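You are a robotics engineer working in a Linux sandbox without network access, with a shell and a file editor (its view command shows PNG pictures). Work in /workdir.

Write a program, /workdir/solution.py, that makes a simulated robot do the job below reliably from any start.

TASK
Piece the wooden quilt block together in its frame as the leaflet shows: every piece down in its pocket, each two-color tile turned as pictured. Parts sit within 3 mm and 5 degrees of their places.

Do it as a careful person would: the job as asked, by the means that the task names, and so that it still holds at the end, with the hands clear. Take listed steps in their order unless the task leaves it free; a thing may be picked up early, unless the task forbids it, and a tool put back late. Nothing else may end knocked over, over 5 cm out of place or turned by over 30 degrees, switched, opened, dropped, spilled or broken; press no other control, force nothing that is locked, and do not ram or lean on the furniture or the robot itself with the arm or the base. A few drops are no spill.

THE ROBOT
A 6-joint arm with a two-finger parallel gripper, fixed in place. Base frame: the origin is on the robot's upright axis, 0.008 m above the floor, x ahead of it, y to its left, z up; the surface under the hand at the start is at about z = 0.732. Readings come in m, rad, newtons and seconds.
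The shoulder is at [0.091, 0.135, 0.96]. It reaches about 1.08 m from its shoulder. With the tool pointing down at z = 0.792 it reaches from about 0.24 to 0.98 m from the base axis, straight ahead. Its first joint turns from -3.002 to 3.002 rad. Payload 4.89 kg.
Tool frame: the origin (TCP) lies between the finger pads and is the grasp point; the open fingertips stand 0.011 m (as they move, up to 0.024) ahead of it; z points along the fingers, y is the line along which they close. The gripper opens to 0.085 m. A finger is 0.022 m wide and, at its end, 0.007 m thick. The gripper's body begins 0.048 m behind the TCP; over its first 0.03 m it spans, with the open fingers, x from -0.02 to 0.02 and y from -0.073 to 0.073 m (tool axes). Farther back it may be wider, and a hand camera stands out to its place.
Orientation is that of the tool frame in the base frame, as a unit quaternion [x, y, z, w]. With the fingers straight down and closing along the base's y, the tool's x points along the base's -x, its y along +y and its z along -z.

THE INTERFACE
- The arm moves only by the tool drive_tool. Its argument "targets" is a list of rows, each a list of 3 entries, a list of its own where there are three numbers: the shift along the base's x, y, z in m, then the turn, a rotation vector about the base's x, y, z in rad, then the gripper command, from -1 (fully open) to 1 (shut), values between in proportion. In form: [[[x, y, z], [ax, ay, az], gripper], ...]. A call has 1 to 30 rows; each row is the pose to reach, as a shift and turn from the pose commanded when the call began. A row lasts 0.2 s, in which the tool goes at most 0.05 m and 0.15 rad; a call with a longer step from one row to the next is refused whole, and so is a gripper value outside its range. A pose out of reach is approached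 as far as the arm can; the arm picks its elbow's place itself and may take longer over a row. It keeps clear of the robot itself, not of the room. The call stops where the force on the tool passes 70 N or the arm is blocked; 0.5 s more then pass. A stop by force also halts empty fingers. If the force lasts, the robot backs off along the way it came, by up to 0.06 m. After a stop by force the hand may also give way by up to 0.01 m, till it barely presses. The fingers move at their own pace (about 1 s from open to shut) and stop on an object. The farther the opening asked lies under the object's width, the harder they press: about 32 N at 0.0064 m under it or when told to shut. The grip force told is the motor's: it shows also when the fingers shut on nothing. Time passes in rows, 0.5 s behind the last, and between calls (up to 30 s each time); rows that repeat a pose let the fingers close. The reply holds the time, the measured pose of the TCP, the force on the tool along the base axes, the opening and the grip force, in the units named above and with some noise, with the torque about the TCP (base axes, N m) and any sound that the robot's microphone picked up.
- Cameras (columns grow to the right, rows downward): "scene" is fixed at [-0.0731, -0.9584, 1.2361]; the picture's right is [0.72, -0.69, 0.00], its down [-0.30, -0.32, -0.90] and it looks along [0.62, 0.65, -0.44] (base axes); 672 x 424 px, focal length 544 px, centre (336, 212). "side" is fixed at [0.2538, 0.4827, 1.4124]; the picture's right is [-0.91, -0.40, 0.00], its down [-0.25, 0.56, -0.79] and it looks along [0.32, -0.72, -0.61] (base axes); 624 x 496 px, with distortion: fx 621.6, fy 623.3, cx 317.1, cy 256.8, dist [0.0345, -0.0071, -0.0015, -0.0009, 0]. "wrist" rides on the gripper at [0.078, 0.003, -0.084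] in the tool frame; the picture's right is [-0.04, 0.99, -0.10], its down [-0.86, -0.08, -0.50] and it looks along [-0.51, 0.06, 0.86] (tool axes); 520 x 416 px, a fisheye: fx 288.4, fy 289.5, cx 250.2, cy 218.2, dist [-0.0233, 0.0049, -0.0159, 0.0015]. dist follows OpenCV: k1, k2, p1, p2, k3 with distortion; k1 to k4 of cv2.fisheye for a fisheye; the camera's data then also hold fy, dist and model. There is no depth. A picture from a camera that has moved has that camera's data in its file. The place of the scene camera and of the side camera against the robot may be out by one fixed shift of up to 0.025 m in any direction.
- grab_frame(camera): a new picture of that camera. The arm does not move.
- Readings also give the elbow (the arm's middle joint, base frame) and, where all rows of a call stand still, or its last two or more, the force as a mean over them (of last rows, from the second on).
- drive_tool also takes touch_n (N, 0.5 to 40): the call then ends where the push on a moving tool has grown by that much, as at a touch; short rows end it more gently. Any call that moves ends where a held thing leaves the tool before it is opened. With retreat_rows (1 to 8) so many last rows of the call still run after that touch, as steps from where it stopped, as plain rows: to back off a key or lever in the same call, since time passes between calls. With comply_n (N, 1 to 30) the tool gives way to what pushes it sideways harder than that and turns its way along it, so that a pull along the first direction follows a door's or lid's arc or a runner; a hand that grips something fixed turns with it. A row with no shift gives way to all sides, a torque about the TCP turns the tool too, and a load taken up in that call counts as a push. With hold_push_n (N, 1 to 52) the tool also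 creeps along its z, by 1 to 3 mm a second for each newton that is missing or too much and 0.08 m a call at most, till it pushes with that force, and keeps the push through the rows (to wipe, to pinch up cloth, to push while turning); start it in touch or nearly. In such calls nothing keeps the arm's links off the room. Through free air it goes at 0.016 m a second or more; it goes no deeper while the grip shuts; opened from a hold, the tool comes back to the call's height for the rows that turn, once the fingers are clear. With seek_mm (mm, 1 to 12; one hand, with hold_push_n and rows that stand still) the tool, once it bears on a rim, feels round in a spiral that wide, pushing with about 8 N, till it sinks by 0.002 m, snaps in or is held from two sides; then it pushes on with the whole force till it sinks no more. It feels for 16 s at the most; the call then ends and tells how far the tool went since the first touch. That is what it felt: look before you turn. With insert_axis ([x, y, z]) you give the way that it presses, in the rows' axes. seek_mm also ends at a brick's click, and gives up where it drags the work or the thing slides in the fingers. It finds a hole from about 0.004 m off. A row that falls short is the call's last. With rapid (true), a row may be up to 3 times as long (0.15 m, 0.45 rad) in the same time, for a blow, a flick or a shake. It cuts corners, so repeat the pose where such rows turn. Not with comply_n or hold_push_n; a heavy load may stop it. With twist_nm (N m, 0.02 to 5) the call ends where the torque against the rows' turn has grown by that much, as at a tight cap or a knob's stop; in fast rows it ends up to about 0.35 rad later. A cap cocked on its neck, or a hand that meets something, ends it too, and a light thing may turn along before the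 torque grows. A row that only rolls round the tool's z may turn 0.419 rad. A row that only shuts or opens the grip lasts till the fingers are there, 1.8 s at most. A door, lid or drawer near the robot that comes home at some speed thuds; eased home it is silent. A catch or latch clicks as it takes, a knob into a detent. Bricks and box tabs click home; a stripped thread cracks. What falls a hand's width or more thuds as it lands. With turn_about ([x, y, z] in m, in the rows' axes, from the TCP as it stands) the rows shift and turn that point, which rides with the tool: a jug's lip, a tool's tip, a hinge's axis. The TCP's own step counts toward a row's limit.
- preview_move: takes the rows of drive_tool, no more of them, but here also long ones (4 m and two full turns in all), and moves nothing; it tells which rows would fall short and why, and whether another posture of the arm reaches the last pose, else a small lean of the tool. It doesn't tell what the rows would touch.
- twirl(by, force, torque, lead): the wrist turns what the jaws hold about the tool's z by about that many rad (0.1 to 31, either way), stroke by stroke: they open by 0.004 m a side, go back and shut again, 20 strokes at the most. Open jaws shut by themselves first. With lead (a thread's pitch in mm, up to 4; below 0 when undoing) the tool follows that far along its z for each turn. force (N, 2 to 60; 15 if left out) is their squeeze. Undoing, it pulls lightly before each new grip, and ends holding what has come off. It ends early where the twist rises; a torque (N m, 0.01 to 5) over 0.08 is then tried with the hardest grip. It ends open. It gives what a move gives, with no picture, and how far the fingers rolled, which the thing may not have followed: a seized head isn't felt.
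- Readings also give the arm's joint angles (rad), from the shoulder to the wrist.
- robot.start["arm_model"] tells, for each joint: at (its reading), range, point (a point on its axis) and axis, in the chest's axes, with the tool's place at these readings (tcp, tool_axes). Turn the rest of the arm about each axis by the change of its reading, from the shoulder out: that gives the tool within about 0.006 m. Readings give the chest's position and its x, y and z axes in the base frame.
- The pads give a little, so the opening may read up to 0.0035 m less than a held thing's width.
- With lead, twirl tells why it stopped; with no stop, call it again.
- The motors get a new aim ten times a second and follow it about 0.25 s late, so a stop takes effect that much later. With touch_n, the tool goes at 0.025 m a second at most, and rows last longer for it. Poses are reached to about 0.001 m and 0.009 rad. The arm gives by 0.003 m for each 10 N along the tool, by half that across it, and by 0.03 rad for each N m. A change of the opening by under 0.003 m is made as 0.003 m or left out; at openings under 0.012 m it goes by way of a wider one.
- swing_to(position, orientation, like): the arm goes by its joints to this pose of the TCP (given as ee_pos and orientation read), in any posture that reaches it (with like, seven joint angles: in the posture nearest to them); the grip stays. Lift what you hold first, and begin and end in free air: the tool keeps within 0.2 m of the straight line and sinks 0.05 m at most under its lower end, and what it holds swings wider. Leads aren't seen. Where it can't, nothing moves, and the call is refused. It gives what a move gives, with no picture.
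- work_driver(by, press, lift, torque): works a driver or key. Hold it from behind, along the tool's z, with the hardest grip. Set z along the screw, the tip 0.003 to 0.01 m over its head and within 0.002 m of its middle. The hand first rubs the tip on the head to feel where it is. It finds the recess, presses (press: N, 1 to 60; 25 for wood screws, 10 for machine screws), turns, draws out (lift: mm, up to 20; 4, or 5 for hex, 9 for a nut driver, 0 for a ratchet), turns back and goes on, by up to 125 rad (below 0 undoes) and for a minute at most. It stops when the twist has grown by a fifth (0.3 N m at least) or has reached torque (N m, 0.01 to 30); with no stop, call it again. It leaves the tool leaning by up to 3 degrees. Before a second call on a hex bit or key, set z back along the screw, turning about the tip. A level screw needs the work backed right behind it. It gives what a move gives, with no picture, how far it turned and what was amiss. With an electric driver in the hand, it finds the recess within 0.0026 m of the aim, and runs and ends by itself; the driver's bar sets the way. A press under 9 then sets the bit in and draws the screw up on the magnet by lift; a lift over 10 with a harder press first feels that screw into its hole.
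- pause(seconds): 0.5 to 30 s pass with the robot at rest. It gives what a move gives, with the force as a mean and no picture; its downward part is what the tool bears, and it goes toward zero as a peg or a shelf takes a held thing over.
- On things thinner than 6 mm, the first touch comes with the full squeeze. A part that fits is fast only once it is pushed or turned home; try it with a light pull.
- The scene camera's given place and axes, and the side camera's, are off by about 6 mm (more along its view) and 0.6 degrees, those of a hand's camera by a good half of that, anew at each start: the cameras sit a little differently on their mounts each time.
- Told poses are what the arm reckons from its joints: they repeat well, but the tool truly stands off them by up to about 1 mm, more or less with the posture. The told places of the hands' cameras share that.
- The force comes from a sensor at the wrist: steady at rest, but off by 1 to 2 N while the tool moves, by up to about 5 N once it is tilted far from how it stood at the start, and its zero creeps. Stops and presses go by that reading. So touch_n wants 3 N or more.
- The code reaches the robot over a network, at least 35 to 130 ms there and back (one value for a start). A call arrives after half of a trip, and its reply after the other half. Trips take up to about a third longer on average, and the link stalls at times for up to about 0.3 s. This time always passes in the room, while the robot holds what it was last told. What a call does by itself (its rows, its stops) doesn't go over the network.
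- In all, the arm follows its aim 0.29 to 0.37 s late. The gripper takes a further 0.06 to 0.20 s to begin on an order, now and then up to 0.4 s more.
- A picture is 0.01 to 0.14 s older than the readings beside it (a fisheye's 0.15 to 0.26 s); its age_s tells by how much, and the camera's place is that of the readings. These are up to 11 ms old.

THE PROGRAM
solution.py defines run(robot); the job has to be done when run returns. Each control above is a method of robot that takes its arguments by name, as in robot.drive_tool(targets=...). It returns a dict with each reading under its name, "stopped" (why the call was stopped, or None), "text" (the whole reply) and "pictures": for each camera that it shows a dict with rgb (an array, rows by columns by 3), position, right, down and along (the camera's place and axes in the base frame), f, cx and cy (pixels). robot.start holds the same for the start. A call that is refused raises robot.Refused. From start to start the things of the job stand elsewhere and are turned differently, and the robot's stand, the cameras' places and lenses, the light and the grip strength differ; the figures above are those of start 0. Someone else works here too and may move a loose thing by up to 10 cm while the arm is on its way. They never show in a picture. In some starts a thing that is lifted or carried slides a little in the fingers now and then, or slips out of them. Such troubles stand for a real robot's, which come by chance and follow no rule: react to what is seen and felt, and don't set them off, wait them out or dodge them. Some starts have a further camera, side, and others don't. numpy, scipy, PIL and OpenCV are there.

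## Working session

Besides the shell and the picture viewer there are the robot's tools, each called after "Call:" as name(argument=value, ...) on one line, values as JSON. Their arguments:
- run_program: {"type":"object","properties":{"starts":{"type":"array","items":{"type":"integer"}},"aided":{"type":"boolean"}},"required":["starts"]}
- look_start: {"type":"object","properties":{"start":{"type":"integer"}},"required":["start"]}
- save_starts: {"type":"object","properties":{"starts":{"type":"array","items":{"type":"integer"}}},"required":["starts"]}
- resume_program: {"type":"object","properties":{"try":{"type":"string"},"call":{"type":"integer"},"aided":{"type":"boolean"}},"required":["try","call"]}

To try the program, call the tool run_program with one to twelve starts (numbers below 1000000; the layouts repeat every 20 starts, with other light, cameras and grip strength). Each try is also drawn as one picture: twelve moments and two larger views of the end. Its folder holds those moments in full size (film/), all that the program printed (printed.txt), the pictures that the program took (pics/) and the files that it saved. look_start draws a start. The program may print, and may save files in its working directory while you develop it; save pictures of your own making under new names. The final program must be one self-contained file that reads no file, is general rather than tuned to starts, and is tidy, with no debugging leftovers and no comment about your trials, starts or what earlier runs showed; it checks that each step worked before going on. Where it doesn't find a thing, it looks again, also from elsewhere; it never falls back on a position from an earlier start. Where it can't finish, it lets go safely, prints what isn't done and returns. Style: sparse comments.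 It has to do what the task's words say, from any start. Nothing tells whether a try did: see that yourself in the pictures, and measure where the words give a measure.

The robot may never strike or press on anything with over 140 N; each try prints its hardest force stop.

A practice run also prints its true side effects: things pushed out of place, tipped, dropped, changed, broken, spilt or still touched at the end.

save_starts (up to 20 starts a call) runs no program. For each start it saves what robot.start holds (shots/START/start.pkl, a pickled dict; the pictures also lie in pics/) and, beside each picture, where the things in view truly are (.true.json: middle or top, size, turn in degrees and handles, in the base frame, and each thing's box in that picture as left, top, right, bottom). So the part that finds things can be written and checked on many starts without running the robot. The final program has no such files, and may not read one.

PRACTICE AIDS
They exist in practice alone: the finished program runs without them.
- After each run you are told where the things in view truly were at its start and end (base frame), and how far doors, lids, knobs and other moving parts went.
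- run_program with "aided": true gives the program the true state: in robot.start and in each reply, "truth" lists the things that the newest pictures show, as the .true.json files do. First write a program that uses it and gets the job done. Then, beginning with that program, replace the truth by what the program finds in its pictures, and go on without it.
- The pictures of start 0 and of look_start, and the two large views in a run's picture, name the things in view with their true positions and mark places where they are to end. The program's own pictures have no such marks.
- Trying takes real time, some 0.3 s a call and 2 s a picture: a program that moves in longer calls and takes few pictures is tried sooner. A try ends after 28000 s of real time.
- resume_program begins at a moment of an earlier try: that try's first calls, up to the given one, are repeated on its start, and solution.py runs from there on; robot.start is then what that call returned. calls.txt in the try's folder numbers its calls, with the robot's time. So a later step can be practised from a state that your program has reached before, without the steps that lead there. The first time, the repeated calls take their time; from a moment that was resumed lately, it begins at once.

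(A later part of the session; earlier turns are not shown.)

```bash
cd /workdir && cat build.sh && wc -l src/*.py && cat src/a_geom.py src/b_piece.py
```

```text
cat src/[a-z]_*.py > solution.py && python -m py_compile solution.py
  223 src/a_geom.py
  288 src/b_piece.py
  155 src/c_frame.py
  126 src/d_leaflet.py
  131 src/e_arm.py
  648 src/f_job.py
   42 src/z_dev.py
 1613 total
"""Pieces a wooden quilt block together in its frame, as the leaflet behind it shows."""
import itertools

import cv2
import numpy as np
from scipy import ndimage
from scipy.spatial.transform import Rotation

# Proportions of the set in m; one scale factor for all of them is measured on the frame.
FRAME_HALF = 0.124
PITCH = 0.058
BORDER = 0.104
TILE = 0.044
BAR = 0.020
STRIP = 0.160
THICK = 0.019
PLAY = 0.0007
BEVEL = 0.0006
POCKET_DEPTH = 0.0073
BENCH_Z = 0.732

MAX_GAP = 0.085
UP = np.array([0.0, 0.0, 1.0])
DOWN = np.diag([-1.0, 1.0, -1.0])
CORNERS = np.array(list(itertools.product((-1.0, 1.0), repeat=3)))
SQUARE = np.array([[1.0, 1.0], [-1.0, 1.0], [-1.0, -1.0], [1.0, -1.0]])


def rot(vector):
    return cv2.Rodrigues(np.asarray(vector, float))[0]


def rot_z(angle):
    return rot([0.0, 0.0, angle])


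def rotvec(matrix):
    return Rotation.from_matrix(matrix).as_rotvec()


def unit(v):
    return v / (np.linalg.norm(v, axis=-1, keepdims=True) + 1e-12)


def wrap(angle, period=2 * np.pi):
    return (angle + period / 2) % period - period / 2


def tip_reach(gap):
    """How far the fingertips stand ahead of the TCP; they swing on an arc."""
    return np.sqrt(0.0571 ** 2 - (gap / 2 - 0.006) ** 2) - 0.0328


class Box:
    def __init__(self, centre, axes, half):
        self.centre = np.array(centre, float)
        self.axes = np.array(axes, float)
        self.half = np.array(half, float)

    def world(self, points):
        return np.asarray(points) @ self.axes.T + self.centre

    def local(self, points):
        return (np.asarray(points) - self.centre) @ self.axes

    def corners(self):
        return self.world(CORNERS * self.half)

    def distance(self, points):
        q = np.abs(self.local(points)) - self.half
        return np.linalg.norm(np.maximum(q, 0), axis=-1) + np.minimum(q.max(-1), 0)

    def summit(self):
        return self.centre[2] + np.abs(self.axes[2]) @ self.half

    def skin(self, step=0.005):
        lines = [np.linspace(-h, h, int(np.ceil(2 * h / step)) + 1) for h in self.half]
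        points = np.stack(np.meshgrid(*lines), -1).reshape(-1, 3)
        return self.world(points[(np.abs(points) > self.half - 1e-9).any(1)])

    def hides(self, eye, points, margin=0.0):
        origin = self.local(eye)
        way = self.local(points) - origin
        way = np.where(np.abs(way) < 1e-9, 1e-9, way)
        a, b = (-self.half - margin - origin) / way, (self.half + margin - origin) / way
        enter, leave = np.minimum(a, b).max(-1), np.maximum(a, b).min(-1)
        return (enter < leave) & (enter < 1) & (leave > 0)


def finger_boxes(position, axes, gap):
    tip, inner = tip_reach(gap), gap / 2
    spans = [((-0.035, -0.045, -0.14), (0.035, 0.045, -0.061))]
    for side in (-1, 1):
        spans += [((-0.011, side * inner, tip - 0.04), (0.011, side * (inner + 0.008), tip)),
                  ((-0.009, side * inner, tip - 0.04), (0.009, side * (inner + 0.015), tip - 0.015)),
                  ((-0.018, side * inner, -0.09), (0.018, side * (inner + 0.033), tip - 0.038)),
                  ((-0.018, side * inner, -0.09), (0.018, side * 0.073, tip - 0.052))]
    return [Box(position + axes @ np.add(a, b) / 2, axes, np.abs(np.subtract(b, a)) / 2) for a, b in spans]


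class View:
    """A picture with its camera; `mount` corrects the told camera pose."""

    def __init__(self, picture, mount=np.zeros(6), hand=None):
        self.rgb = np.asarray(picture["rgb"], np.float32)
        self.told_eye = np.array(picture["position"], float)
        u, _, vt = np.linalg.svd(np.array([picture[k] for k in ("right", "down", "along")], float).T)
        self.told_axes = u @ vt
        self.focal = np.array([picture["f"], picture.get("fy", picture["f"])], float)
        self.middle = np.array([picture["cx"], picture["cy"]], float)
        self.dist = np.array(picture.get("dist", np.zeros(5)), float)
        self.fisheye = picture.get("model") == "fisheye"
        self.hand = hand
        self.blockers = finger_boxes(*hand) if hand else []
        self.remount(mount)

    def remount(self, mount):
        self.eye = self.told_eye + self.told_axes @ mount[:3]
        self.axes = self.told_axes @ rot(mount[3:])

    def bend(self, t):
        k, t2 = self.dist, t * t
        if self.fisheye:
            return 1 + t2 * (k[0] + t2 * (k[1] + t2 * (k[2] + t2 * k[3])))
        return 1 + t2 * (k[0] + t2 * k[1])

    def project(self, points):
        d = (points - self.eye) @ self.axes
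        r = np.hypot(d[..., 0], d[..., 1]) + 1e-12
        t = np.arctan2(r, d[..., 2]) if self.fisheye else r / np.maximum(d[..., 2], 1e-3)
        return self.middle + self.focal * d[..., :2] * (t * self.bend(np.minimum(t, 1.2)) / r)[..., None]

    def rays(self, pixels):
        m = (np.asarray(pixels, float) - self.middle) / self.focal
        bent = t = np.linalg.norm(m, axis=-1) + 1e-12
        for _ in range(8):
            t = bent / self.bend(np.minimum(t, 1.2))
        angle = t if self.fisheye else np.arctan(t)
        d = np.concatenate([m * (np.sin(angle) / bent)[..., None], np.cos(angle)[..., None]], -1)
        return d @ self.axes.T

    def on_level(self, pixels, z):
        d = self.rays(pixels)
        return self.eye + d * ((z - self.eye[2]) / np.minimum(d[..., 2], -1e-3))[..., None]

    def sees(self, points, others=(), margin=0.002):
        pixels = self.project(points)
        ok = ((pixels > 4) & (pixels < np.array(self.rgb.shape[1::-1]) - 5)).all(-1)
        if self.fisheye:
            ok &= unit(points - self.eye) @ self.axes[:, 2] > np.cos(0.93)
        for box in itertools.chain(self.blockers, others):
            ok &= ~box.hides(self.eye, points, margin)
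        return ok

    def sample(self, pixels, image=None):
        image = self.rgb if image is None else image
        flat = np.asarray(pixels, np.float32).reshape(-1, 2)
        n = len(flat)
        grid = np.resize(flat, (n // 512 + 1, 512, 2))
        out = cv2.remap(image, grid, None, cv2.INTER_LINEAR, borderMode=cv2.BORDER_REPLICATE)
        return out.reshape((-1,) + image.shape[2:])[:n].reshape(pixels.shape[:-1] + image.shape[2:])

    def colour_at(self, points):
        return self.sample(self.project(points))


def trace_edges(view, points, spans, outward, reach, darker=None, inside=None):
    """Looks up to `reach` px across short model edges (point +- span) for the edge in the picture.

    `darker` marks edges at which the picture has to darken outward; `inside` gives the colour expected
    on each edge's inner side. Returns the pixels found, the outward normals and the contrasts.
    """
    line = view.project(points[:, None] + np.linspace(-0.85, 0.85, 7)[:, None] * spans[:, None])
    along = unit(line[:, -1] - line[:, 0])
    normal = np.stack([-along[:, 1], along[:, 0]], -1)
    normal[((view.project(points + 0.001 * outward) - line[:, 3]) * normal).sum(-1) < 0] *= -1
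    steps = np.arange(-reach - 3, reach + 3.01, 0.5)
    profile = view.sample(line[:, :, None] + steps[:, None] * normal[:, None, None]).mean(1)
    slope = 2 * ndimage.gaussian_filter1d(profile, 1.4, axis=1, order=1, mode="nearest")
    strength = np.linalg.norm(slope, axis=-1)
    if darker is not None:
        strength[darker] = np.maximum(-slope[darker] @ [0.8, 0.5, 0.3], 0)
    mid = strength[:, 1:-1]
    peak = (mid >= strength[:, :-2]) & (mid > strength[:, 2:]) & (np.abs(steps[1:-1]) <= reach)
    merit = peak * mid * np.exp(-0.5 * (steps[1:-1] / (0.7 * reach)) ** 2)
    if inside is not None:
        unlike = np.linalg.norm(np.roll(profile, 4, 1) - inside[:, None], axis=-1)
        unlike /= 0.3 * np.linalg.norm(inside, axis=-1, keepdims=True) + 5
        merit /= 1 + unlike[:, 1:-1] ** 2
    best, rows = np.argmax(merit, 1), np.arange(len(points))
    a, b, c = (strength[rows, best + k] for k in range(3))
    shift = steps[best + 1] + 0.25 * np.clip((a - c) / np.minimum(a - 2 * b + c, -1e-6), -1, 1)
    return line[:, 3] + shift[:, None] * normal, normal, b * peak[rows, best]


def robust_fit(residuals, start, centre, spread, softness, worth=1.0, rounds=2):
    """Gauss-Newton with Cauchy weights on pixel residuals and a Gaussian prior (centre, spread)."""
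    x, spread = np.array(start, float), np.array(spread)
    for _ in range(rounds):
        r = residuals(x)
        jac = np.stack([(residuals(x + 1e-5 * e) - r) / 1e-5 for e in np.eye(len(x))], 1)
        step = np.zeros(len(x))
        for _ in range(4):
            weighted = jac.T * worth / (softness ** 2 + (r + jac @ step) ** 2)
            step = -np.linalg.solve(weighted @ jac + np.diag(spread ** -2.0), weighted @ r + (x - centre) / spread ** 2)
        x = x + step
    return x


def hsv(rgb):
    out = cv2.cvtColor(np.asarray(rgb, np.float32).reshape(-1, 1, 3), cv2.COLOR_RGB2HSV).reshape(np.shape(rgb))
    return np.where(out[..., 0] > 300, out[..., 0] - 360, out[..., 0]), out[..., 1], out[..., 2]


def ramp(x, zero, one):
    return np.clip((x - zero) / (one - zero), 0, 1)


def level_grid(low, high, z, step):
    x, y = np.meshgrid(np.arange(low[0], high[0], step), np.arange(low[1], high[1], step), indexing="ij")
    return np.stack([x, y, np.full_like(x, z)], -1)




WHITE = 160.0
HUES = {"red": (-25, 14), "green": (90, 165), "yellow": (40, 68), "blue": (205, 255), "orange": (14, 33)}
LEAST_CHROMA = {"red": 25, "green": 13, "yellow": 40, "blue": 25, "orange": 45}
OUTLINES = {"blue": (STRIP, BAR), "orange": (BAR, BAR)}
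CREAM_GAIN = {"red": 1.3, "green": 1.7}


class Piece(Box):
    """A piece, named by its colour. A two-colour tile is coloured where x + y > 0 in its own axes."""

    def __init__(self, kind, centre, axes, scale, quality=0.0):
        super().__init__(centre, axes, scale * np.array([*OUTLINES.get(kind, (TILE, TILE)), THICK]) / 2)
        self.kind, self.scale, self.quality = kind, scale, quality

    def posed(self, centre, axes):
        return Piece(self.kind, centre, axes, self.scale, self.quality)

    def nudged(self, x):
        return self.posed(self.centre + self.axes @ x[:3], self.axes @ rot(x[3:6]))

    def tilt(self):
        return np.arccos(np.clip(self.axes[2, 2], -1, 1))

    def upright(self):
        """The same piece with its z through the uppermost face, where its faces look alike."""
        ways = {"blue": (1, 2), "orange": (0, 1, 2)}.get(self.kind, (2,))
        k = max(ways, key=lambda way: abs(self.axes[2, way]))
        turn = np.cross(UP, np.sign(self.axes[2, k]) * np.eye(3)[k]) * np.pi / 2
        if k == 2 and self.axes[2, 2] < 0:
            turn = np.pi * unit(np.array([1.0, self.kind != "blue", 0.0]))
        return self.posed(self.centre, self.axes @ rot(turn))

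    def top_points(self, count=6):
        g = np.linspace(-0.72, 0.72, count)
        return np.array([(x, y, 1.0) for x in g for y in g if self.kind not in CREAM_GAIN or abs(x + y) > 0.2])


def piece_edges(piece, view):
    """Stretches of the piece's edges that face the camera: middles, half spans, outward ways, creases, lines."""
    eye, half, basis = piece.local(view.eye), piece.half, np.eye(3)
    pixel = np.linalg.norm(eye) / view.focal[0]
    lines = []
    for k, (sa, sb) in itertools.product(range(3), SQUARE):
        a, b = sa * basis[(k + 1) % 3], sb * basis[(k + 2) % 3]
        sight = unit((eye - (a + b) * half) * (1 - basis[k]))
        width_a, width_b = 2 * abs(half @ b) * (a @ sight) / pixel, 2 * abs(half @ a) * (b @ sight) / pixel
        if max(width_a, width_b) > 3.5 and not 0.3 < min(width_a, width_b) < 3.5:
            crease = min(width_a, width_b) > 1
            bulge = unit(a + b if crease else a + b - sight * ((a + b) @ sight))
            lines.append(((a + b) * (half - BEVEL) + BEVEL * bulge, basis[k], half[k], b if width_a > width_b else a, crease))
    if piece.kind in CREAM_GAIN:
        lines.append((np.sign(eye[2]) * half * UP, unit(np.array([1.0, -1.0, 0.0])), 1.2 * half[0],
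                      unit(np.array([1.0, 1.0, 0.0])), False))
    rows = []
    for index, (middle, along, length, outward, crease) in enumerate(lines):
        length -= 0.0015
        count = max(2, int(round(length / max(0.0022, 3 * pixel))))
        rows += [(middle + t * length * along, along * length / count, outward, crease, index)
                 for t in (2 * np.arange(count) + 1) / count - 1]
    return [np.array(column) for column in zip(*rows)]


class PieceMarks:
    """Where the visible edges of a piece lie in a view."""

    def __init__(self, view, piece, reach, others=()):
        self.view, self.count = view, 0
        edges = piece_edges(piece, view)
        use = view.sees(piece.world(edges[0]), others, 0.001) if edges else np.zeros(0, bool)
        if not use.any():
            return
        self.points, spans, outward, self.crease, self.line = (column[use] for column in edges)
        inside = view.colour_at(piece.world(self.points - 0.007 * outward))
        self.pixels, self.normals, contrast = trace_edges(view, piece.world(self.points), spans @ piece.axes.T,
                                                          outward @ piece.axes.T, reach, inside=inside)
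        self.found = contrast > np.where(self.crease, 1.5, 2.5)
        self.outline = ~self.crease & (np.abs(outward).max(1) > 0.9)
        # The marks along one edge share their errors, so together they count for little more than one.
        self.worth = self.found * np.where(self.crease, 0.25, 1.0) / np.bincount(self.line)[self.line] ** 0.7
        self.count = self.found.sum()

    def errors(self, piece, bloom=0.0):
        """Pixels by which the model lies outside the marks; `bloom` is how much the picture swells outlines."""
        return ((self.view.project(piece.world(self.points)) - self.pixels) * self.normals).sum(-1) + bloom * self.outline

    def support(self, piece, bloom):
        """How much of each outline edge lies in place and parts two clearly different colours, on average."""
        if self.crease.all():
            return 0.0
        inner, outer = (self.view.sample(self.pixels + shift * self.normals) for shift in (-2.5, 2.5))
        step = np.linalg.norm(inner - outer, axis=-1) / (np.linalg.norm(inner, axis=-1) + 10)
        tolerance = max(1.0, 0.0007 * self.view.focal[0] / np.linalg.norm(piece.centre - self.view.eye))
        good = self.found * (np.abs(self.errors(piece, bloom)) < tolerance) * ramp(step, 0.12, 0.27)
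        return np.mean([good[self.line == k].mean() for k in np.unique(self.line[~self.crease])])


def colour_share(view, piece, others=()):
    """The share of the piece's upper face that shows the right colours; None where it is hidden."""
    spots = piece.top_points()
    use = view.sees(piece.world(spots * piece.half), others, 0.001)
    if use.mean() < 0.35:
        return None
    hue, saturation, value = hsv(view.colour_at(piece.world(spots * piece.half))[use])
    low, high = HUES[piece.kind]
    right = (hue > low - 4) & (hue < high + 4) & (saturation > 0.25)
    right &= saturation * value > 0.7 * LEAST_CHROMA[piece.kind]
    if piece.kind in CREAM_GAIN:
        right = np.where(spots[use, 0] + spots[use, 1] > 0, right, (saturation < 0.3) & (value > 0.25 * WHITE))
    return right.mean()


def fit_piece(views, piece, spread, reaches, others=()):
    """Fits the piece's pose to its edges; its quality tells how well edges and colours then agree."""
    def residuals(x):
        moved = piece.nudged(x)
        return np.concatenate([m.errors(moved, x[6]) for m in marks])

    x = np.zeros(7)
    for reach in reaches:
        marks = [PieceMarks(view, piece.nudged(x), reach, others) for view in views]
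        if min(m.count for m in marks) < 5:
            return Piece(piece.kind, piece.centre, piece.axes, piece.scale)
        x = robust_fit(residuals, x, np.zeros(7), (*spread, 0.4), 0.2 * reach, np.concatenate([m.worth for m in marks]))
    fitted = piece.nudged(x)
    fitted.quality = min(m.support(fitted, x[6]) * (colour_share(m.view, fitted, others) or 0) for m in marks)
    return fitted


def fit_tumbled(views, guess, others):
    """Fits a piece that may lean any way, starting from many tilts."""
    if guess.kind == "blue":
        tilts = [(roll, pitch, 0) for roll in (0, 0.4, -0.4, 0.78) for pitch in (0, 0.15, -0.15)]
    else:
        tilts = [(size * np.cos(way), size * np.sin(way), 0) for size in (0.35, 0.7, 1.2)[:2 + (guess.kind != "orange")]
                 for way in np.arange(8) * np.pi / 4]
    spread = (0.008, 0.008, 0.008, 0.2, 0.2, 0.2)
    rough = [fit_piece(views, guess.posed(guess.centre, guess.axes @ rot(tilt)).upright(), spread, (9, 6, 4), others)
             for tilt in tilts]
    fits = [fit_piece(views, piece.upright(), spread, (4, 3, 2, 2), others)
            for piece in sorted(rough, key=lambda p: -p.quality)[:4]]
    return max(fits, key=lambda p: p.quality - 0.05 * p.tilt()).upright()


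def chroma_map(rgb, kind):
    hue, saturation, value = hsv(rgb)
    low, high = HUES[kind]
    return saturation * value * ramp(hue, low - 3, low + 1) * ramp(hue, high + 3, high - 1) * ramp(saturation, 0.3, 0.45)


def paint(view, pieces):
    """Where the view should show each colour, going by these pieces: masks by colour."""
    names = [*HUES, "cream"]
    labels = np.full(view.rgb.shape[:2], len(names), np.uint8)
    for piece in sorted(pieces, key=lambda p: -np.linalg.norm(p.centre - view.eye)):
        parts = [(piece.kind, CORNERS * [0.2, 1, 1] + [x, 0, 0]) for x in np.linspace(-0.8, 0.8, 5)]
        if piece.kind in CREAM_GAIN:
            parts = [(name, CORNERS[side * CORNERS[:, :2].sum(1) >= 0]) for name, side in ((piece.kind, 1), ("cream", -1))]
            parts += [(name, corners[corners[:, 2] > 0]) for name, corners in parts]
        for name, corners in parts:
            outline = np.int32(view.project(piece.world(corners * piece.half)).round())
            cv2.fillConvexPoly(labels, cv2.convexHull(outline), names.index(name))
    return {name: np.float32(labels == k) for k, name in enumerate(names)}


def match_piece(view, kind, seed, chroma, scale, explained):
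    """Best flat pose for a piece around the point `seed` on its top, by matching its silhouette."""
    step = 0.002 if kind == "blue" else 0.0015
    model = Piece(kind, seed - UP * scale * THICK / 2, np.eye(3), scale)
    size = np.linalg.norm(model.half[:2])
    radius, slack = int((size + 0.028) / step), int(size / step)
    extent = (radius + slack) * step
    pixels = view.project(level_grid(seed - extent, seed + extent + step / 2, seed[2], step))
    flat = view.sample(pixels)
    layers = [ramp(chroma_map(flat, kind) / chroma, *((0.4, 0.7) if kind in ("yellow", "orange") else (0.15, 0.4)))]
    parts = [CORNERS]
    if kind in CREAM_GAIN:
        cream = CREAM_GAIN[kind] * flat[radius + slack, radius + slack].max()
        layers.append(ramp(flat.min(-1) / cream, 0.42, 0.7) * ramp(hsv(flat)[1], 0.38, 0.25))
        parts = [CORNERS[side * CORNERS[:, :2].sum(1) >= 0] for side in (1, -1)]
    layers = [np.float32(layer * (1 - 0.6 * view.sample(pixels, explained[name])))
              for layer, name in zip(layers, (kind, "cream"))]
    turns = {"blue": (180, 2.5), "yellow": (90, 6), "orange": (90, 9)}.get(kind, (360, 6))
    best = (-np.inf, None)
    for yaw in np.radians(np.arange(0, *turns)):
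        model.axes = rot_z(yaw)
        masks = [np.zeros((2 * radius + 1,) * 2, np.float32) for _ in parts]
        for top_only, k in itertools.product((False, True), range(len(parts))):
            corners = parts[k][parts[k][:, 2] > 0] if top_only else parts[k]
            sight = model.world(corners * model.half) - view.eye
            spots = view.eye + sight * (seed[2] - view.eye[2]) / sight[:, 2:]
            outline = cv2.convexHull(np.int32(8 * ((spots - seed)[:, 1::-1] / step + radius)))
            for m, mask in enumerate(masks):
                cv2.fillConvexPoly(mask, outline, float(m == k), shift=3)
        score = 0
        for layer, mask in zip(layers, masks):
            ring = cv2.dilate(mask, np.ones((7, 7))) - mask
            kernel = mask / (mask.sum() + 1) - 0.7 * ring / (ring.sum() + 1)
            score = score + cv2.matchTemplate(layer, kernel, cv2.TM_CCORR) / len(parts)
        i, j = np.unravel_index(np.argmax(score), score.shape)
        if score[i, j] > best[0]:
            best = (score[i, j], model.posed(model.centre + step * np.array([i - slack, j - slack, 0]), model.axes))
    return best


def slide_strip(view, strip):
    """Moves a strip along its length to where it covers most blue."""
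    shifts = np.arange(-0.03, 0.0301, 0.001)
    spine = np.array([(x, 0, z) for x in np.linspace(-1, 1, 161) for z in (-1, 1)]) * strip.half
    points = strip.world(spine + shifts[:, None, None] * [1, 0, 0])
    blue = ramp(chroma_map(view.colour_at(points), "blue"), 5, 15)
    cover = np.where(view.sees(points), blue, 1).sum(1)
    return strip.nudged(np.array([shifts[cover > cover.max() - 1.5].mean(), 0, 0, 0, 0, 0]))


def settle_piece(view, guess, others=()):
    """Fits a loose piece in one view: lying flat, unless a tilt explains its edges clearly better."""
    level, free = (0.01, 0.01, 0.004, 1e-4, 1e-4, 0.2), (0.01, 0.01, 0.005, 0.15, 0.15, 0.2)
    if guess.kind == "blue":
        guess = slide_strip(view, fit_piece([view], guess, level, (6, 4), others))
    flat = fit_piece([view], guess, level, (6, 4, 3, 2), others)
    if flat.quality > 0.95:
        return flat
    tilted = fit_piece([view], guess, free, (8, 6, 4, 3, 2, 2), others)
    return tilted if tilted.quality > flat.quality + 0.08 else flat


def gauge_piece(views, piece, frame, others):
    """Measures a loose piece from two sides; what is nearly level, or nearly as high as the frame, is taken to be so."""
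    sight = unit(piece.centre - views[0].eye)
    best = None
    for deeper in (0, -0.007, 0.007, -0.015, 0.015):
        fit = fit_piece(views, piece.posed(piece.centre + deeper * sight, piece.axes),
                        (0.005, 0.005, 0.006, 0.1, 0.1, 0.1), (7, 5, 3, 2, 2), others)
        best = fit if best is None or fit.quality > best.quality + 0.03 else best
        if best.quality > 0.88:
            break
    else:
        fit = fit_tumbled(views, best, others)
        best = fit if fit.quality > best.quality + 0.1 else best
    if (np.abs(best.axes[2, :2]) * best.half[:2]).max() > 0.0012:
        return best.upright()
    level = best.posed(best.centre, rot_z(np.arctan2(best.axes[1, 0], best.axes[0, 0])))
    step = frame.top - level.summit()
    flush = abs(step) < 0.0025
    note('  gauge', 1000 * step, np.degrees(best.tilt()), best.quality)
    level.centre[2] += flush * step
    return fit_piece(views, level, (0.005, 0.005, 1e-6 if flush else 0.005, 1e-5, 1e-5, 0.1), (3, 2), others)


def find_pieces(view, frame, kinds, known=(), screens=(), thorough=False):
    """Loose pieces of these kinds in a view, apart from the `known` ones and what lies behind `screens`."""
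    smooth = cv2.GaussianBlur(view.rgb, (0, 0), 1.0)
    rows, columns = smooth.shape[:2]
    coarse = np.stack(np.meshgrid(np.arange(1.5, columns, 4), np.arange(1.5, rows, 4)), -1)
    ground, height = view.on_level(coarse, frame.top), view.eye[2] - frame.top
    usable = view.sees(ground, screens) & (np.linalg.norm((ground - view.eye)[..., :2], axis=-1) < 1.25 * height)
    usable = cv2.resize(np.float32(usable), (columns, rows))
    found, fringe = [], np.ones((5, 5))
    explained = paint(view, known)
    for kind in kinds:
        core = int(view.focal[0] * (0.016 if kind == "yellow" else 0.007) / height)
        chroma = chroma_map(smooth, kind) * usable * (1 - cv2.dilate(explained[kind], fringe))
        seeds = cv2.erode(chroma, cv2.getStructuringElement(cv2.MORPH_ELLIPSE, (core | 1,) * 2))
        searches = 3 * thorough
        for _ in range(12):
            _, strength, _, pixel = cv2.minMaxLoc(seeds)
            if strength < LEAST_CHROMA[kind]:
                break
            cv2.circle(seeds, pixel, 2 * core, 0.0, -1)
            beneath = view.on_level(pixel, frame.top + THICK) - THICK * UP
            stacked = any(box.distance(beneath) < 0.012 for box in [frame.box(), *known])
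            matches = [match_piece(view, kind, view.on_level(pixel, frame.top + lift), strength, frame.scale, explained)
                       for lift in ((0, 0.016, 0.03) if stacked else (0,))]
            fits = [settle_piece(view, guess, known) for score, guess in matches if score > (0.3 if thorough else 0.4)]
            piece = max(fits, key=lambda p: p.quality - 2 * p.centre[2], default=None)
            if piece and piece.quality < 0.85 and searches:
                searches -= 1
                tumbled = fit_tumbled([view], matches[len(matches) // 2][1], known)
                piece = tumbled if tumbled.quality > max(piece.quality + 0.1, 0.7) else piece
            if (piece and piece.quality > 0.5 and -0.03 < piece.centre[2] - frame.top < 0.04
                    and all(other.distance(piece.centre) > 0.002 for other in [*known, *found])):
                piece.quality *= view.sees(piece.corners(), screens).mean() ** 0.5
                found.append(piece)
                explained = paint(view, [*known, *found])
                seeds *= 1 - cv2.dilate(explained[kind], fringe)
    return found
```

```bash
cd /workdir && cat src/c_frame.py src/d_leaflet.py
```

```text
def pocket_table():
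    """Pockets by (i, j), i counting away from the robot and j to its left: middle and half size."""
    middle = {-2: -BORDER, -1: -PITCH, 0: 0.0, 1: PITCH, 2: BORDER}
    sizes = {key: (TILE, TILE) for key in itertools.product((-1, 0, 1), repeat=2)}
    sizes.update({key: (BAR, BAR) for key in itertools.product((-2, 2), repeat=2)})
    sizes.update({(-2, 0): (BAR, STRIP), (2, 0): (BAR, STRIP), (0, -2): (STRIP, BAR), (0, 2): (STRIP, BAR)})
    return {(i, j): (np.array([middle[i], middle[j]]), np.array(size) / 2) for (i, j), size in sizes.items()}


POCKETS = pocket_table()


def frame_edges():
    """Short stretches of the frame's top edges: middles, half spans, sides that drop off, and owners."""
    outlines = [(key, middle, half + PLAY, -1) for key, (middle, half) in POCKETS.items()]
    outlines.append((None, np.zeros(2), np.full(2, FRAME_HALF), 1))
    points, spans, drops, owners = [], [], [], []
    for key, middle, half, outward in outlines:
        for axis, side in itertools.product((0, 1), (-1, 1)):
            across, along = np.eye(3)[axis], np.eye(3)[1 - axis]
            length = half[1 - axis] - 0.002
            count = max(3, int(round(length / 0.004)))
            for t in (2 * np.arange(count) + 1) / count - 1:
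                points.append(np.append(middle, 0) + side * half[axis] * across + t * length * along)
                spans.append(along * length / count)
                drops.append(side * outward * across)
                owners.append(key)
    return np.array(points), np.array(spans), np.array(drops), owners


EDGE_POINTS, EDGE_SPANS, EDGE_DROPS, EDGE_OWNERS = frame_edges()


class Frame:
    """The frame's top face; pose holds x, y, z, yaw and the scale of the set."""

    def __init__(self, pose):
        self.pose = np.array(pose, float)
        self.centre, self.yaw, self.scale = self.pose[:3], self.pose[3], self.pose[4]
        self.axes = rot_z(self.yaw)
        self.top = self.pose[2]
        self.foot = self.top - THICK * self.scale

    def world(self, points):
        return self.scale * np.asarray(points) @ self.axes.T + self.centre

    def beside(self, offset):
        return self.centre + self.axes @ np.asarray(offset, float)

    def box(self):
        return Box(self.world([0, 0, -THICK / 2]), self.axes, self.scale * np.array([FRAME_HALF, FRAME_HALF, THICK / 2]))

    def seat(self, key, kind, turns):
        """A piece of this kind as it lies down in the pocket."""
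        centre = self.world(np.append(POCKETS[key][0], THICK / 2 - POCKET_DEPTH))
        return Piece(kind, centre, self.axes @ rot_z(turns * np.pi / 2), self.scale)


def find_frame(view, near=None):
    """Matches the frame's lattice against the picture laid flat, anywhere or close to `near`: (score, frame)."""
    if near is None:
        step, scales, yaws = 0.003, np.arange(0.88, 1.13, 0.06), np.radians(np.arange(-44, 45, 4))
        grid = level_grid((0.0, -0.95), (1.15, 0.75), BENCH_Z + 1.5 * THICK, step)
    else:
        step, scales, yaws = 0.002, near.scale * np.arange(0.955, 1.05, 0.015), near.yaw + np.radians([-1.5, 0, 1.5])
        grid = level_grid(near.centre - 0.2, near.centre + 0.2, near.top, step)
    seen = view.sees(grid)
    flat = view.sample(view.project(grid), cv2.GaussianBlur(view.rgb, (0, 0), 0.8))
    red, green, blue = np.moveaxis(flat + 4, -1, 0)
    brown = np.clip((red / green - 1.1) / 0.25, 0, 1) * (red > blue) * np.clip((150 - red) / 40, 0, 1)
    brown = np.where(seen, brown, 0.4).astype(np.float32)
    ridge = np.log(red) - cv2.GaussianBlur(np.log(red), (0, 0), 0.009 / step)
    ridge = (np.clip(ridge / 0.2, -1, 1) * seen).astype(np.float32)
    radius = int((0.21 if near is None else 0.18) / step)
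    patch = level_grid((-radius * step,) * 2, ((radius + 0.5) * step,) * 2, 0, step)
    best = (-np.inf, None)
    for scale, yaw in itertools.product(scales, yaws):
        x, y = np.moveaxis((patch @ rot_z(yaw))[..., :2] / scale, -1, 0)
        out = np.maximum(np.abs(x), np.abs(y)) - FRAME_HALF
        depth = np.max([np.minimum(h[0] - np.abs(x - m[0]), h[1] - np.abs(y - m[1])) for m, h in POCKETS.values()], 0)
        ribs, ring, rims = (out < 0) & (depth < 0), (out > 0.003) & (out < 0.018), (depth > 0) & (depth < 0.008)
        score = sum(cv2.matchTemplate(image, np.float32(ribs / ribs.sum() - other / other.sum()), cv2.TM_CCORR)
                    for image, other in ((brown, ring), (ridge, rims)))
        i, j = np.unravel_index(np.argmax(score), score.shape)
        if score[i, j] > best[0]:
            best = (score[i, j], Frame([*grid[i + radius, j + radius], yaw, scale]))
    return best


class FrameMarks:
    """Where the visible edges of the frame, and of the pieces in it, lie in a view."""

    def __init__(self, view, frame, reach, filled=(), others=()):
        seats = [frame.seat(key, *filled[key]) for key in filled]
        points, drops = frame.world(EDGE_POINTS), EDGE_DROPS @ frame.axes.T
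        inner = np.array([key is not None for key in EDGE_OWNERS])
        use = np.array([key not in filled for key in EDGE_OWNERS]) & ((unit(view.eye - points) * drops).sum(-1) < -0.01)
        use[use] = view.sees(points[use], [*seats, *others])
        self.view, self.sought = view, use.sum()
        parts = [(np.zeros((0, 3)), np.zeros((0, 2)), np.zeros((0, 2)))]
        if use.any():
            spans = frame.scale * EDGE_SPANS[use] @ frame.axes.T
            pixels, normals, contrast = trace_edges(view, points[use], spans, drops[use], reach, darker=inner[use])
            parts.append([column[contrast > 1] for column in (EDGE_POINTS[use], pixels, normals)])
        for seat in seats:
            marks = PieceMarks(view, seat, reach + 1, [box for box in [*seats, *others, frame.box()]
                                                       if box is not seat and box.distance(seat.centre) < 0.1])
            if marks.count:
                # Pieces have play in their pockets; short normals make their errors count for less.
                local = (seat.world(marks.points) - frame.centre) @ frame.axes / frame.scale
                parts.append([column[marks.found & ~marks.crease] for column in (local, marks.pixels, 0.4 * marks.normals)])
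                self.sought += np.sum(~marks.crease)
        self.points, self.pixels, self.normals = (np.concatenate(column) for column in zip(*parts))

    def errors(self, frame):
        return ((self.view.project(frame.world(self.points)) - self.pixels) * self.normals).sum(-1)

    def share(self, frame):
        return np.sum(np.abs(self.errors(frame)) < 0.8) / max(self.sought, 1)


def fit_frame(view, frame, spread, reaches, filled=(), others=()):
    """Refines the frame in one view. Returns it with the share of its edges that were found in place."""
    prior = frame.pose
    for reach in reaches:
        marks = FrameMarks(view, frame, reach, filled, others)
        if len(marks.points) < 8:
            return frame, 0.0
        frame = Frame(robust_fit(lambda x: marks.errors(Frame(x)), frame.pose, prior, spread, 0.2 * reach))
    return frame, marks.share(frame)


def calibrate(views, frame):
    """Fits the frame and the hand camera's mount to views from several sides: (frame, mount, shares in place)."""
    def residuals(x):
        for view in views:
            view.remount(x[5:11])
        return np.concatenate([m.errors(Frame(x[:5])) for m in marks]) + x[11]

    marks = []
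    for view in views:
        alone, _ = fit_frame(view, find_frame(view, frame)[1], (0.02, 0.02, 0.02, 0.1, 1e-4), (6, 4, 3))
        marks.append(FrameMarks(view, alone, 3))
    x = prior = np.concatenate([frame.pose, np.zeros(7)])
    spread = np.array([0.05, 0.05, 0.05, 0.2, 0.2] + [0.001] * 3 + [0.002] * 3 + [0.5])
    for softness in (8, 2):
        x = robust_fit(residuals, x, prior, 4 * spread, softness, rounds=3)
    for reach in (3, 2, 2):
        marks = [FrameMarks(view, Frame(x[:5]), reach) for view in views]
        x = robust_fit(residuals, x, prior, spread, 0.2 * reach)
    residuals(x)
    frame = Frame(x[:5])
    return frame, x[5:11], [m.share(frame) for m in marks]


# The leaflet is an A3 sheet; places on it are (left, up) from the middle of its "from above" picture.
SHEET_MIDDLE = (0.15, 0.085)
SHEET_HALF = (0.21, 0.149)
STEP_ICONS = [(0.166, 0.192), (0.065, 0.192), (-0.035, 0.192), (0.266, 0.060), (0.166, 0.061)]


def white_gain(view):
    """Channel gains that turn the leaflet's paper into a neutral WHITE."""
    _, saturation, value = hsv(view.rgb)
    pale = saturation < 0.4
    paper = view.rgb[pale & (value >= np.percentile(value[pale], 80))]
    return np.float32(WHITE / np.median(paper, 0))


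def sheet_axes(yaw, lean):
    """Axes of a sheet that leans back from the robot: into it, to its left, and up it."""
    return rot_z(yaw) @ rot([0.0, lean, 0.0])


def find_plan(view, frame):
    """Finds the leaflet's picture of the whole block, the one farthest to the right.

    Returns a function that gives the pixels of points on that picture, in the frame's own measures.
    """
    step, radius = 0.0015, 52
    sheet = Box(frame.beside([0.14, 0, -0.02]), sheet_axes(frame.yaw, 0.35), np.zeros(3))
    up, left = np.meshgrid(np.arange(-0.08, 0.3, step), np.arange(-0.33, 0.33, step), indexing="ij")
    points = sheet.world(np.stack([0 * up, left, up], -1))
    flat = view.colour_at(points) * view.sees(points)[..., None]
    maps = {kind: np.float32(ramp(chroma_map(flat, kind), 15, 35) * ramp(hsv(flat)[1], 0.45, 0.6))
            for kind in ("blue", "yellow", "orange")}
    keys = {"yellow": [(0, 0)], "blue": [(2, 0), (-2, 0), (0, 2), (0, -2)],
            "orange": list(itertools.product((-2, 2), repeat=2))}
    offsets = np.stack(np.mgrid[-radius:radius + 1, -radius:radius + 1], -1) * step
    hits = []
    for size, stretch, turn in itertools.product(np.geomspace(0.22, 0.52, 18), (0.88, 1, 1.14), (-0.1, -0.05, 0, 0.05, 0.1)):
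        warp = rot_z(turn)[:2, :2] * [size, size * stretch]
        local = offsets @ np.linalg.inv(warp).T
        score = 0
        for kind, weight in (("blue", 0.7), ("yellow", 0.3)):
            on = np.any([(np.abs(local - POCKETS[k][0]) < POCKETS[k][1]).all(-1) for k in keys[kind]], 0)
            off = ~on & (np.abs(local).max(-1) < 1.15 * FRAME_HALF)
            score = score + weight * cv2.matchTemplate(maps[kind], np.float32(on / on.sum() - off / off.sum()), cv2.TM_CCORR)
        at = np.unravel_index(np.argmax(score), score.shape)
        hits.append((score[at], np.add(at, radius), warp))
    top = max(hit[0] for hit in hits)
    if top < 0.45:
        return None
    right = min(hit[1][1] for hit in hits if hit[0] > 0.75 * top)
    _, at, warp = max((hit for hit in hits if abs(hit[1][1] - right) < 15), key=lambda hit: hit[0])
    cells = np.stack(np.mgrid[:up.shape[0], :up.shape[1]], -1)
    local = step * (cells - at) @ np.linalg.inv(warp).T
    model, seen = [], []
    for kind in keys:
        for middle, half in (POCKETS[k] for k in keys[kind]):
            weight = chroma_map(flat, kind) * (np.abs(local - middle) < half + 0.015).all(-1)
            patch = weight > max(0.55 * weight.max() if kind == "orange" else 0, 15)
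            if patch.any():
                model.append(middle)
                seen.append([left[patch].mean(), up[patch].mean()])
    homography = cv2.findHomography(np.array(model), np.array(seen), cv2.RANSAC, 0.002)[0] if len(model) > 6 else None
    if homography is None:
        return None

    def pixels(spots):
        on_sheet = cv2.perspectiveTransform(np.array(spots, float)[None], homography)[0]
        return view.project(sheet.world(np.insert(on_sheet, 0, 0, axis=1)))
    return pixels


def read_tiles(view, pixels):
    """Colour of each two-colour tile and the quarter turns to its coloured corner; None if unclear."""
    tiles = {}
    spots = np.array([(x, y) for x in np.linspace(-0.7, 0.7, 8) for y in np.linspace(-0.7, 0.7, 8)])
    for key in itertools.product((-1, 0, 1), repeat=2):
        if key == (0, 0):
            continue
        rgb = view.sample(pixels(POCKETS[key][0] + spots * TILE / 2))
        fits = [np.corrcoef(np.clip(spots @ corner, -0.3, 0.3), -rgb.min(-1))[0, 1] for corner in SQUARE]
        turns = int(np.argmax(fits))
        if not fits[turns] > 0.7:
            return None
        red, green, _ = rgb[spots @ SQUARE[turns] > 0.3].mean(0)
        tiles[key] = ("red" if red > green else "green", turns)
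    return tiles if sum(kind == "red" for kind, _ in tiles.values()) == 4 else None


def locate_leaflet(views, anchor_view, pixels, frame):
    """The plane through the plan picture on which the views agree best, and how well they agree."""
    ray = anchor_view.rays(pixels([[0, 0]]))[0]
    spots = np.array([(0, y, z) for y in np.arange(-0.04, 0.25, 0.003) for z in np.arange(-0.035, 0.13, 0.004)])
    greys = [cv2.GaussianBlur(view.rgb.min(-1), (0, 0), 1.5) for view in views]

    def sheet(x):
        return Box(anchor_view.eye + x[0] * ray, sheet_axes(x[1], x[2]), np.zeros(3))

    def agreement(x):
        points = sheet(x).world(spots)
        shades = [view.sample(view.project(points), grey) for view, grey in zip(views, greys)]
        return sum(both.sum() * np.corrcoef(shades[i][both], shades[j][both])[0, 1] for i, j, both in pairs)

    reach = (frame.beside([0.16, 0, 0]) - anchor_view.eye) @ frame.axes[:, 0] / (ray @ frame.axes[:, 0])
    best = np.array([reach, frame.yaw, 0.35])
    seen = [view.sees(sheet(best).world(spots), margin=0.006) for view in views]
    pairs = [(i, j, seen[i] & seen[j]) for i, j in itertools.combinations(range(len(views)), 2)
             if (seen[i] & seen[j]).sum() > 100]
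    steps, counts = np.array([0.006, 0.04, 0.08]), (12, 6, 1)
    for _ in range(4):
        best = max((best + steps * k for k in itertools.product(*(range(-n, n + 1) for n in counts))), key=agreement)
        steps, counts = steps / 2, (2, 2, 2)
    return sheet(best), agreement(best) / max(sum(both.sum() for _, _, both in pairs), 1)


def read_order(views, sheet):
    """The kinds of pieces in the order of the leaflet's steps; None if an icon is unclear."""
    patch = np.array([(0, y, z) for y in np.linspace(-0.013, 0.013, 18) for z in np.linspace(-0.011, 0.011, 18)])
    votes = []
    for icon in STEP_ICONS:
        points = sheet.world(patch + (0, *icon))
        rgb = np.concatenate([view.colour_at(points)[view.sees(points)] for view in views] + [np.zeros((1, 3))])
        amount = {kind: np.maximum(chroma_map(rgb, kind) - 12, 0).sum() for kind in HUES}
        votes.append({kind: amount[kind] / (sum(amount.values()) + 50) for kind in HUES})
    order = max(itertools.permutations(HUES), key=lambda kinds: sum(v[k] for v, k in zip(votes, kinds)))
    return list(order) if sum(v[k] > 0.5 for v, k in zip(votes, order)) >= 4 else None
```

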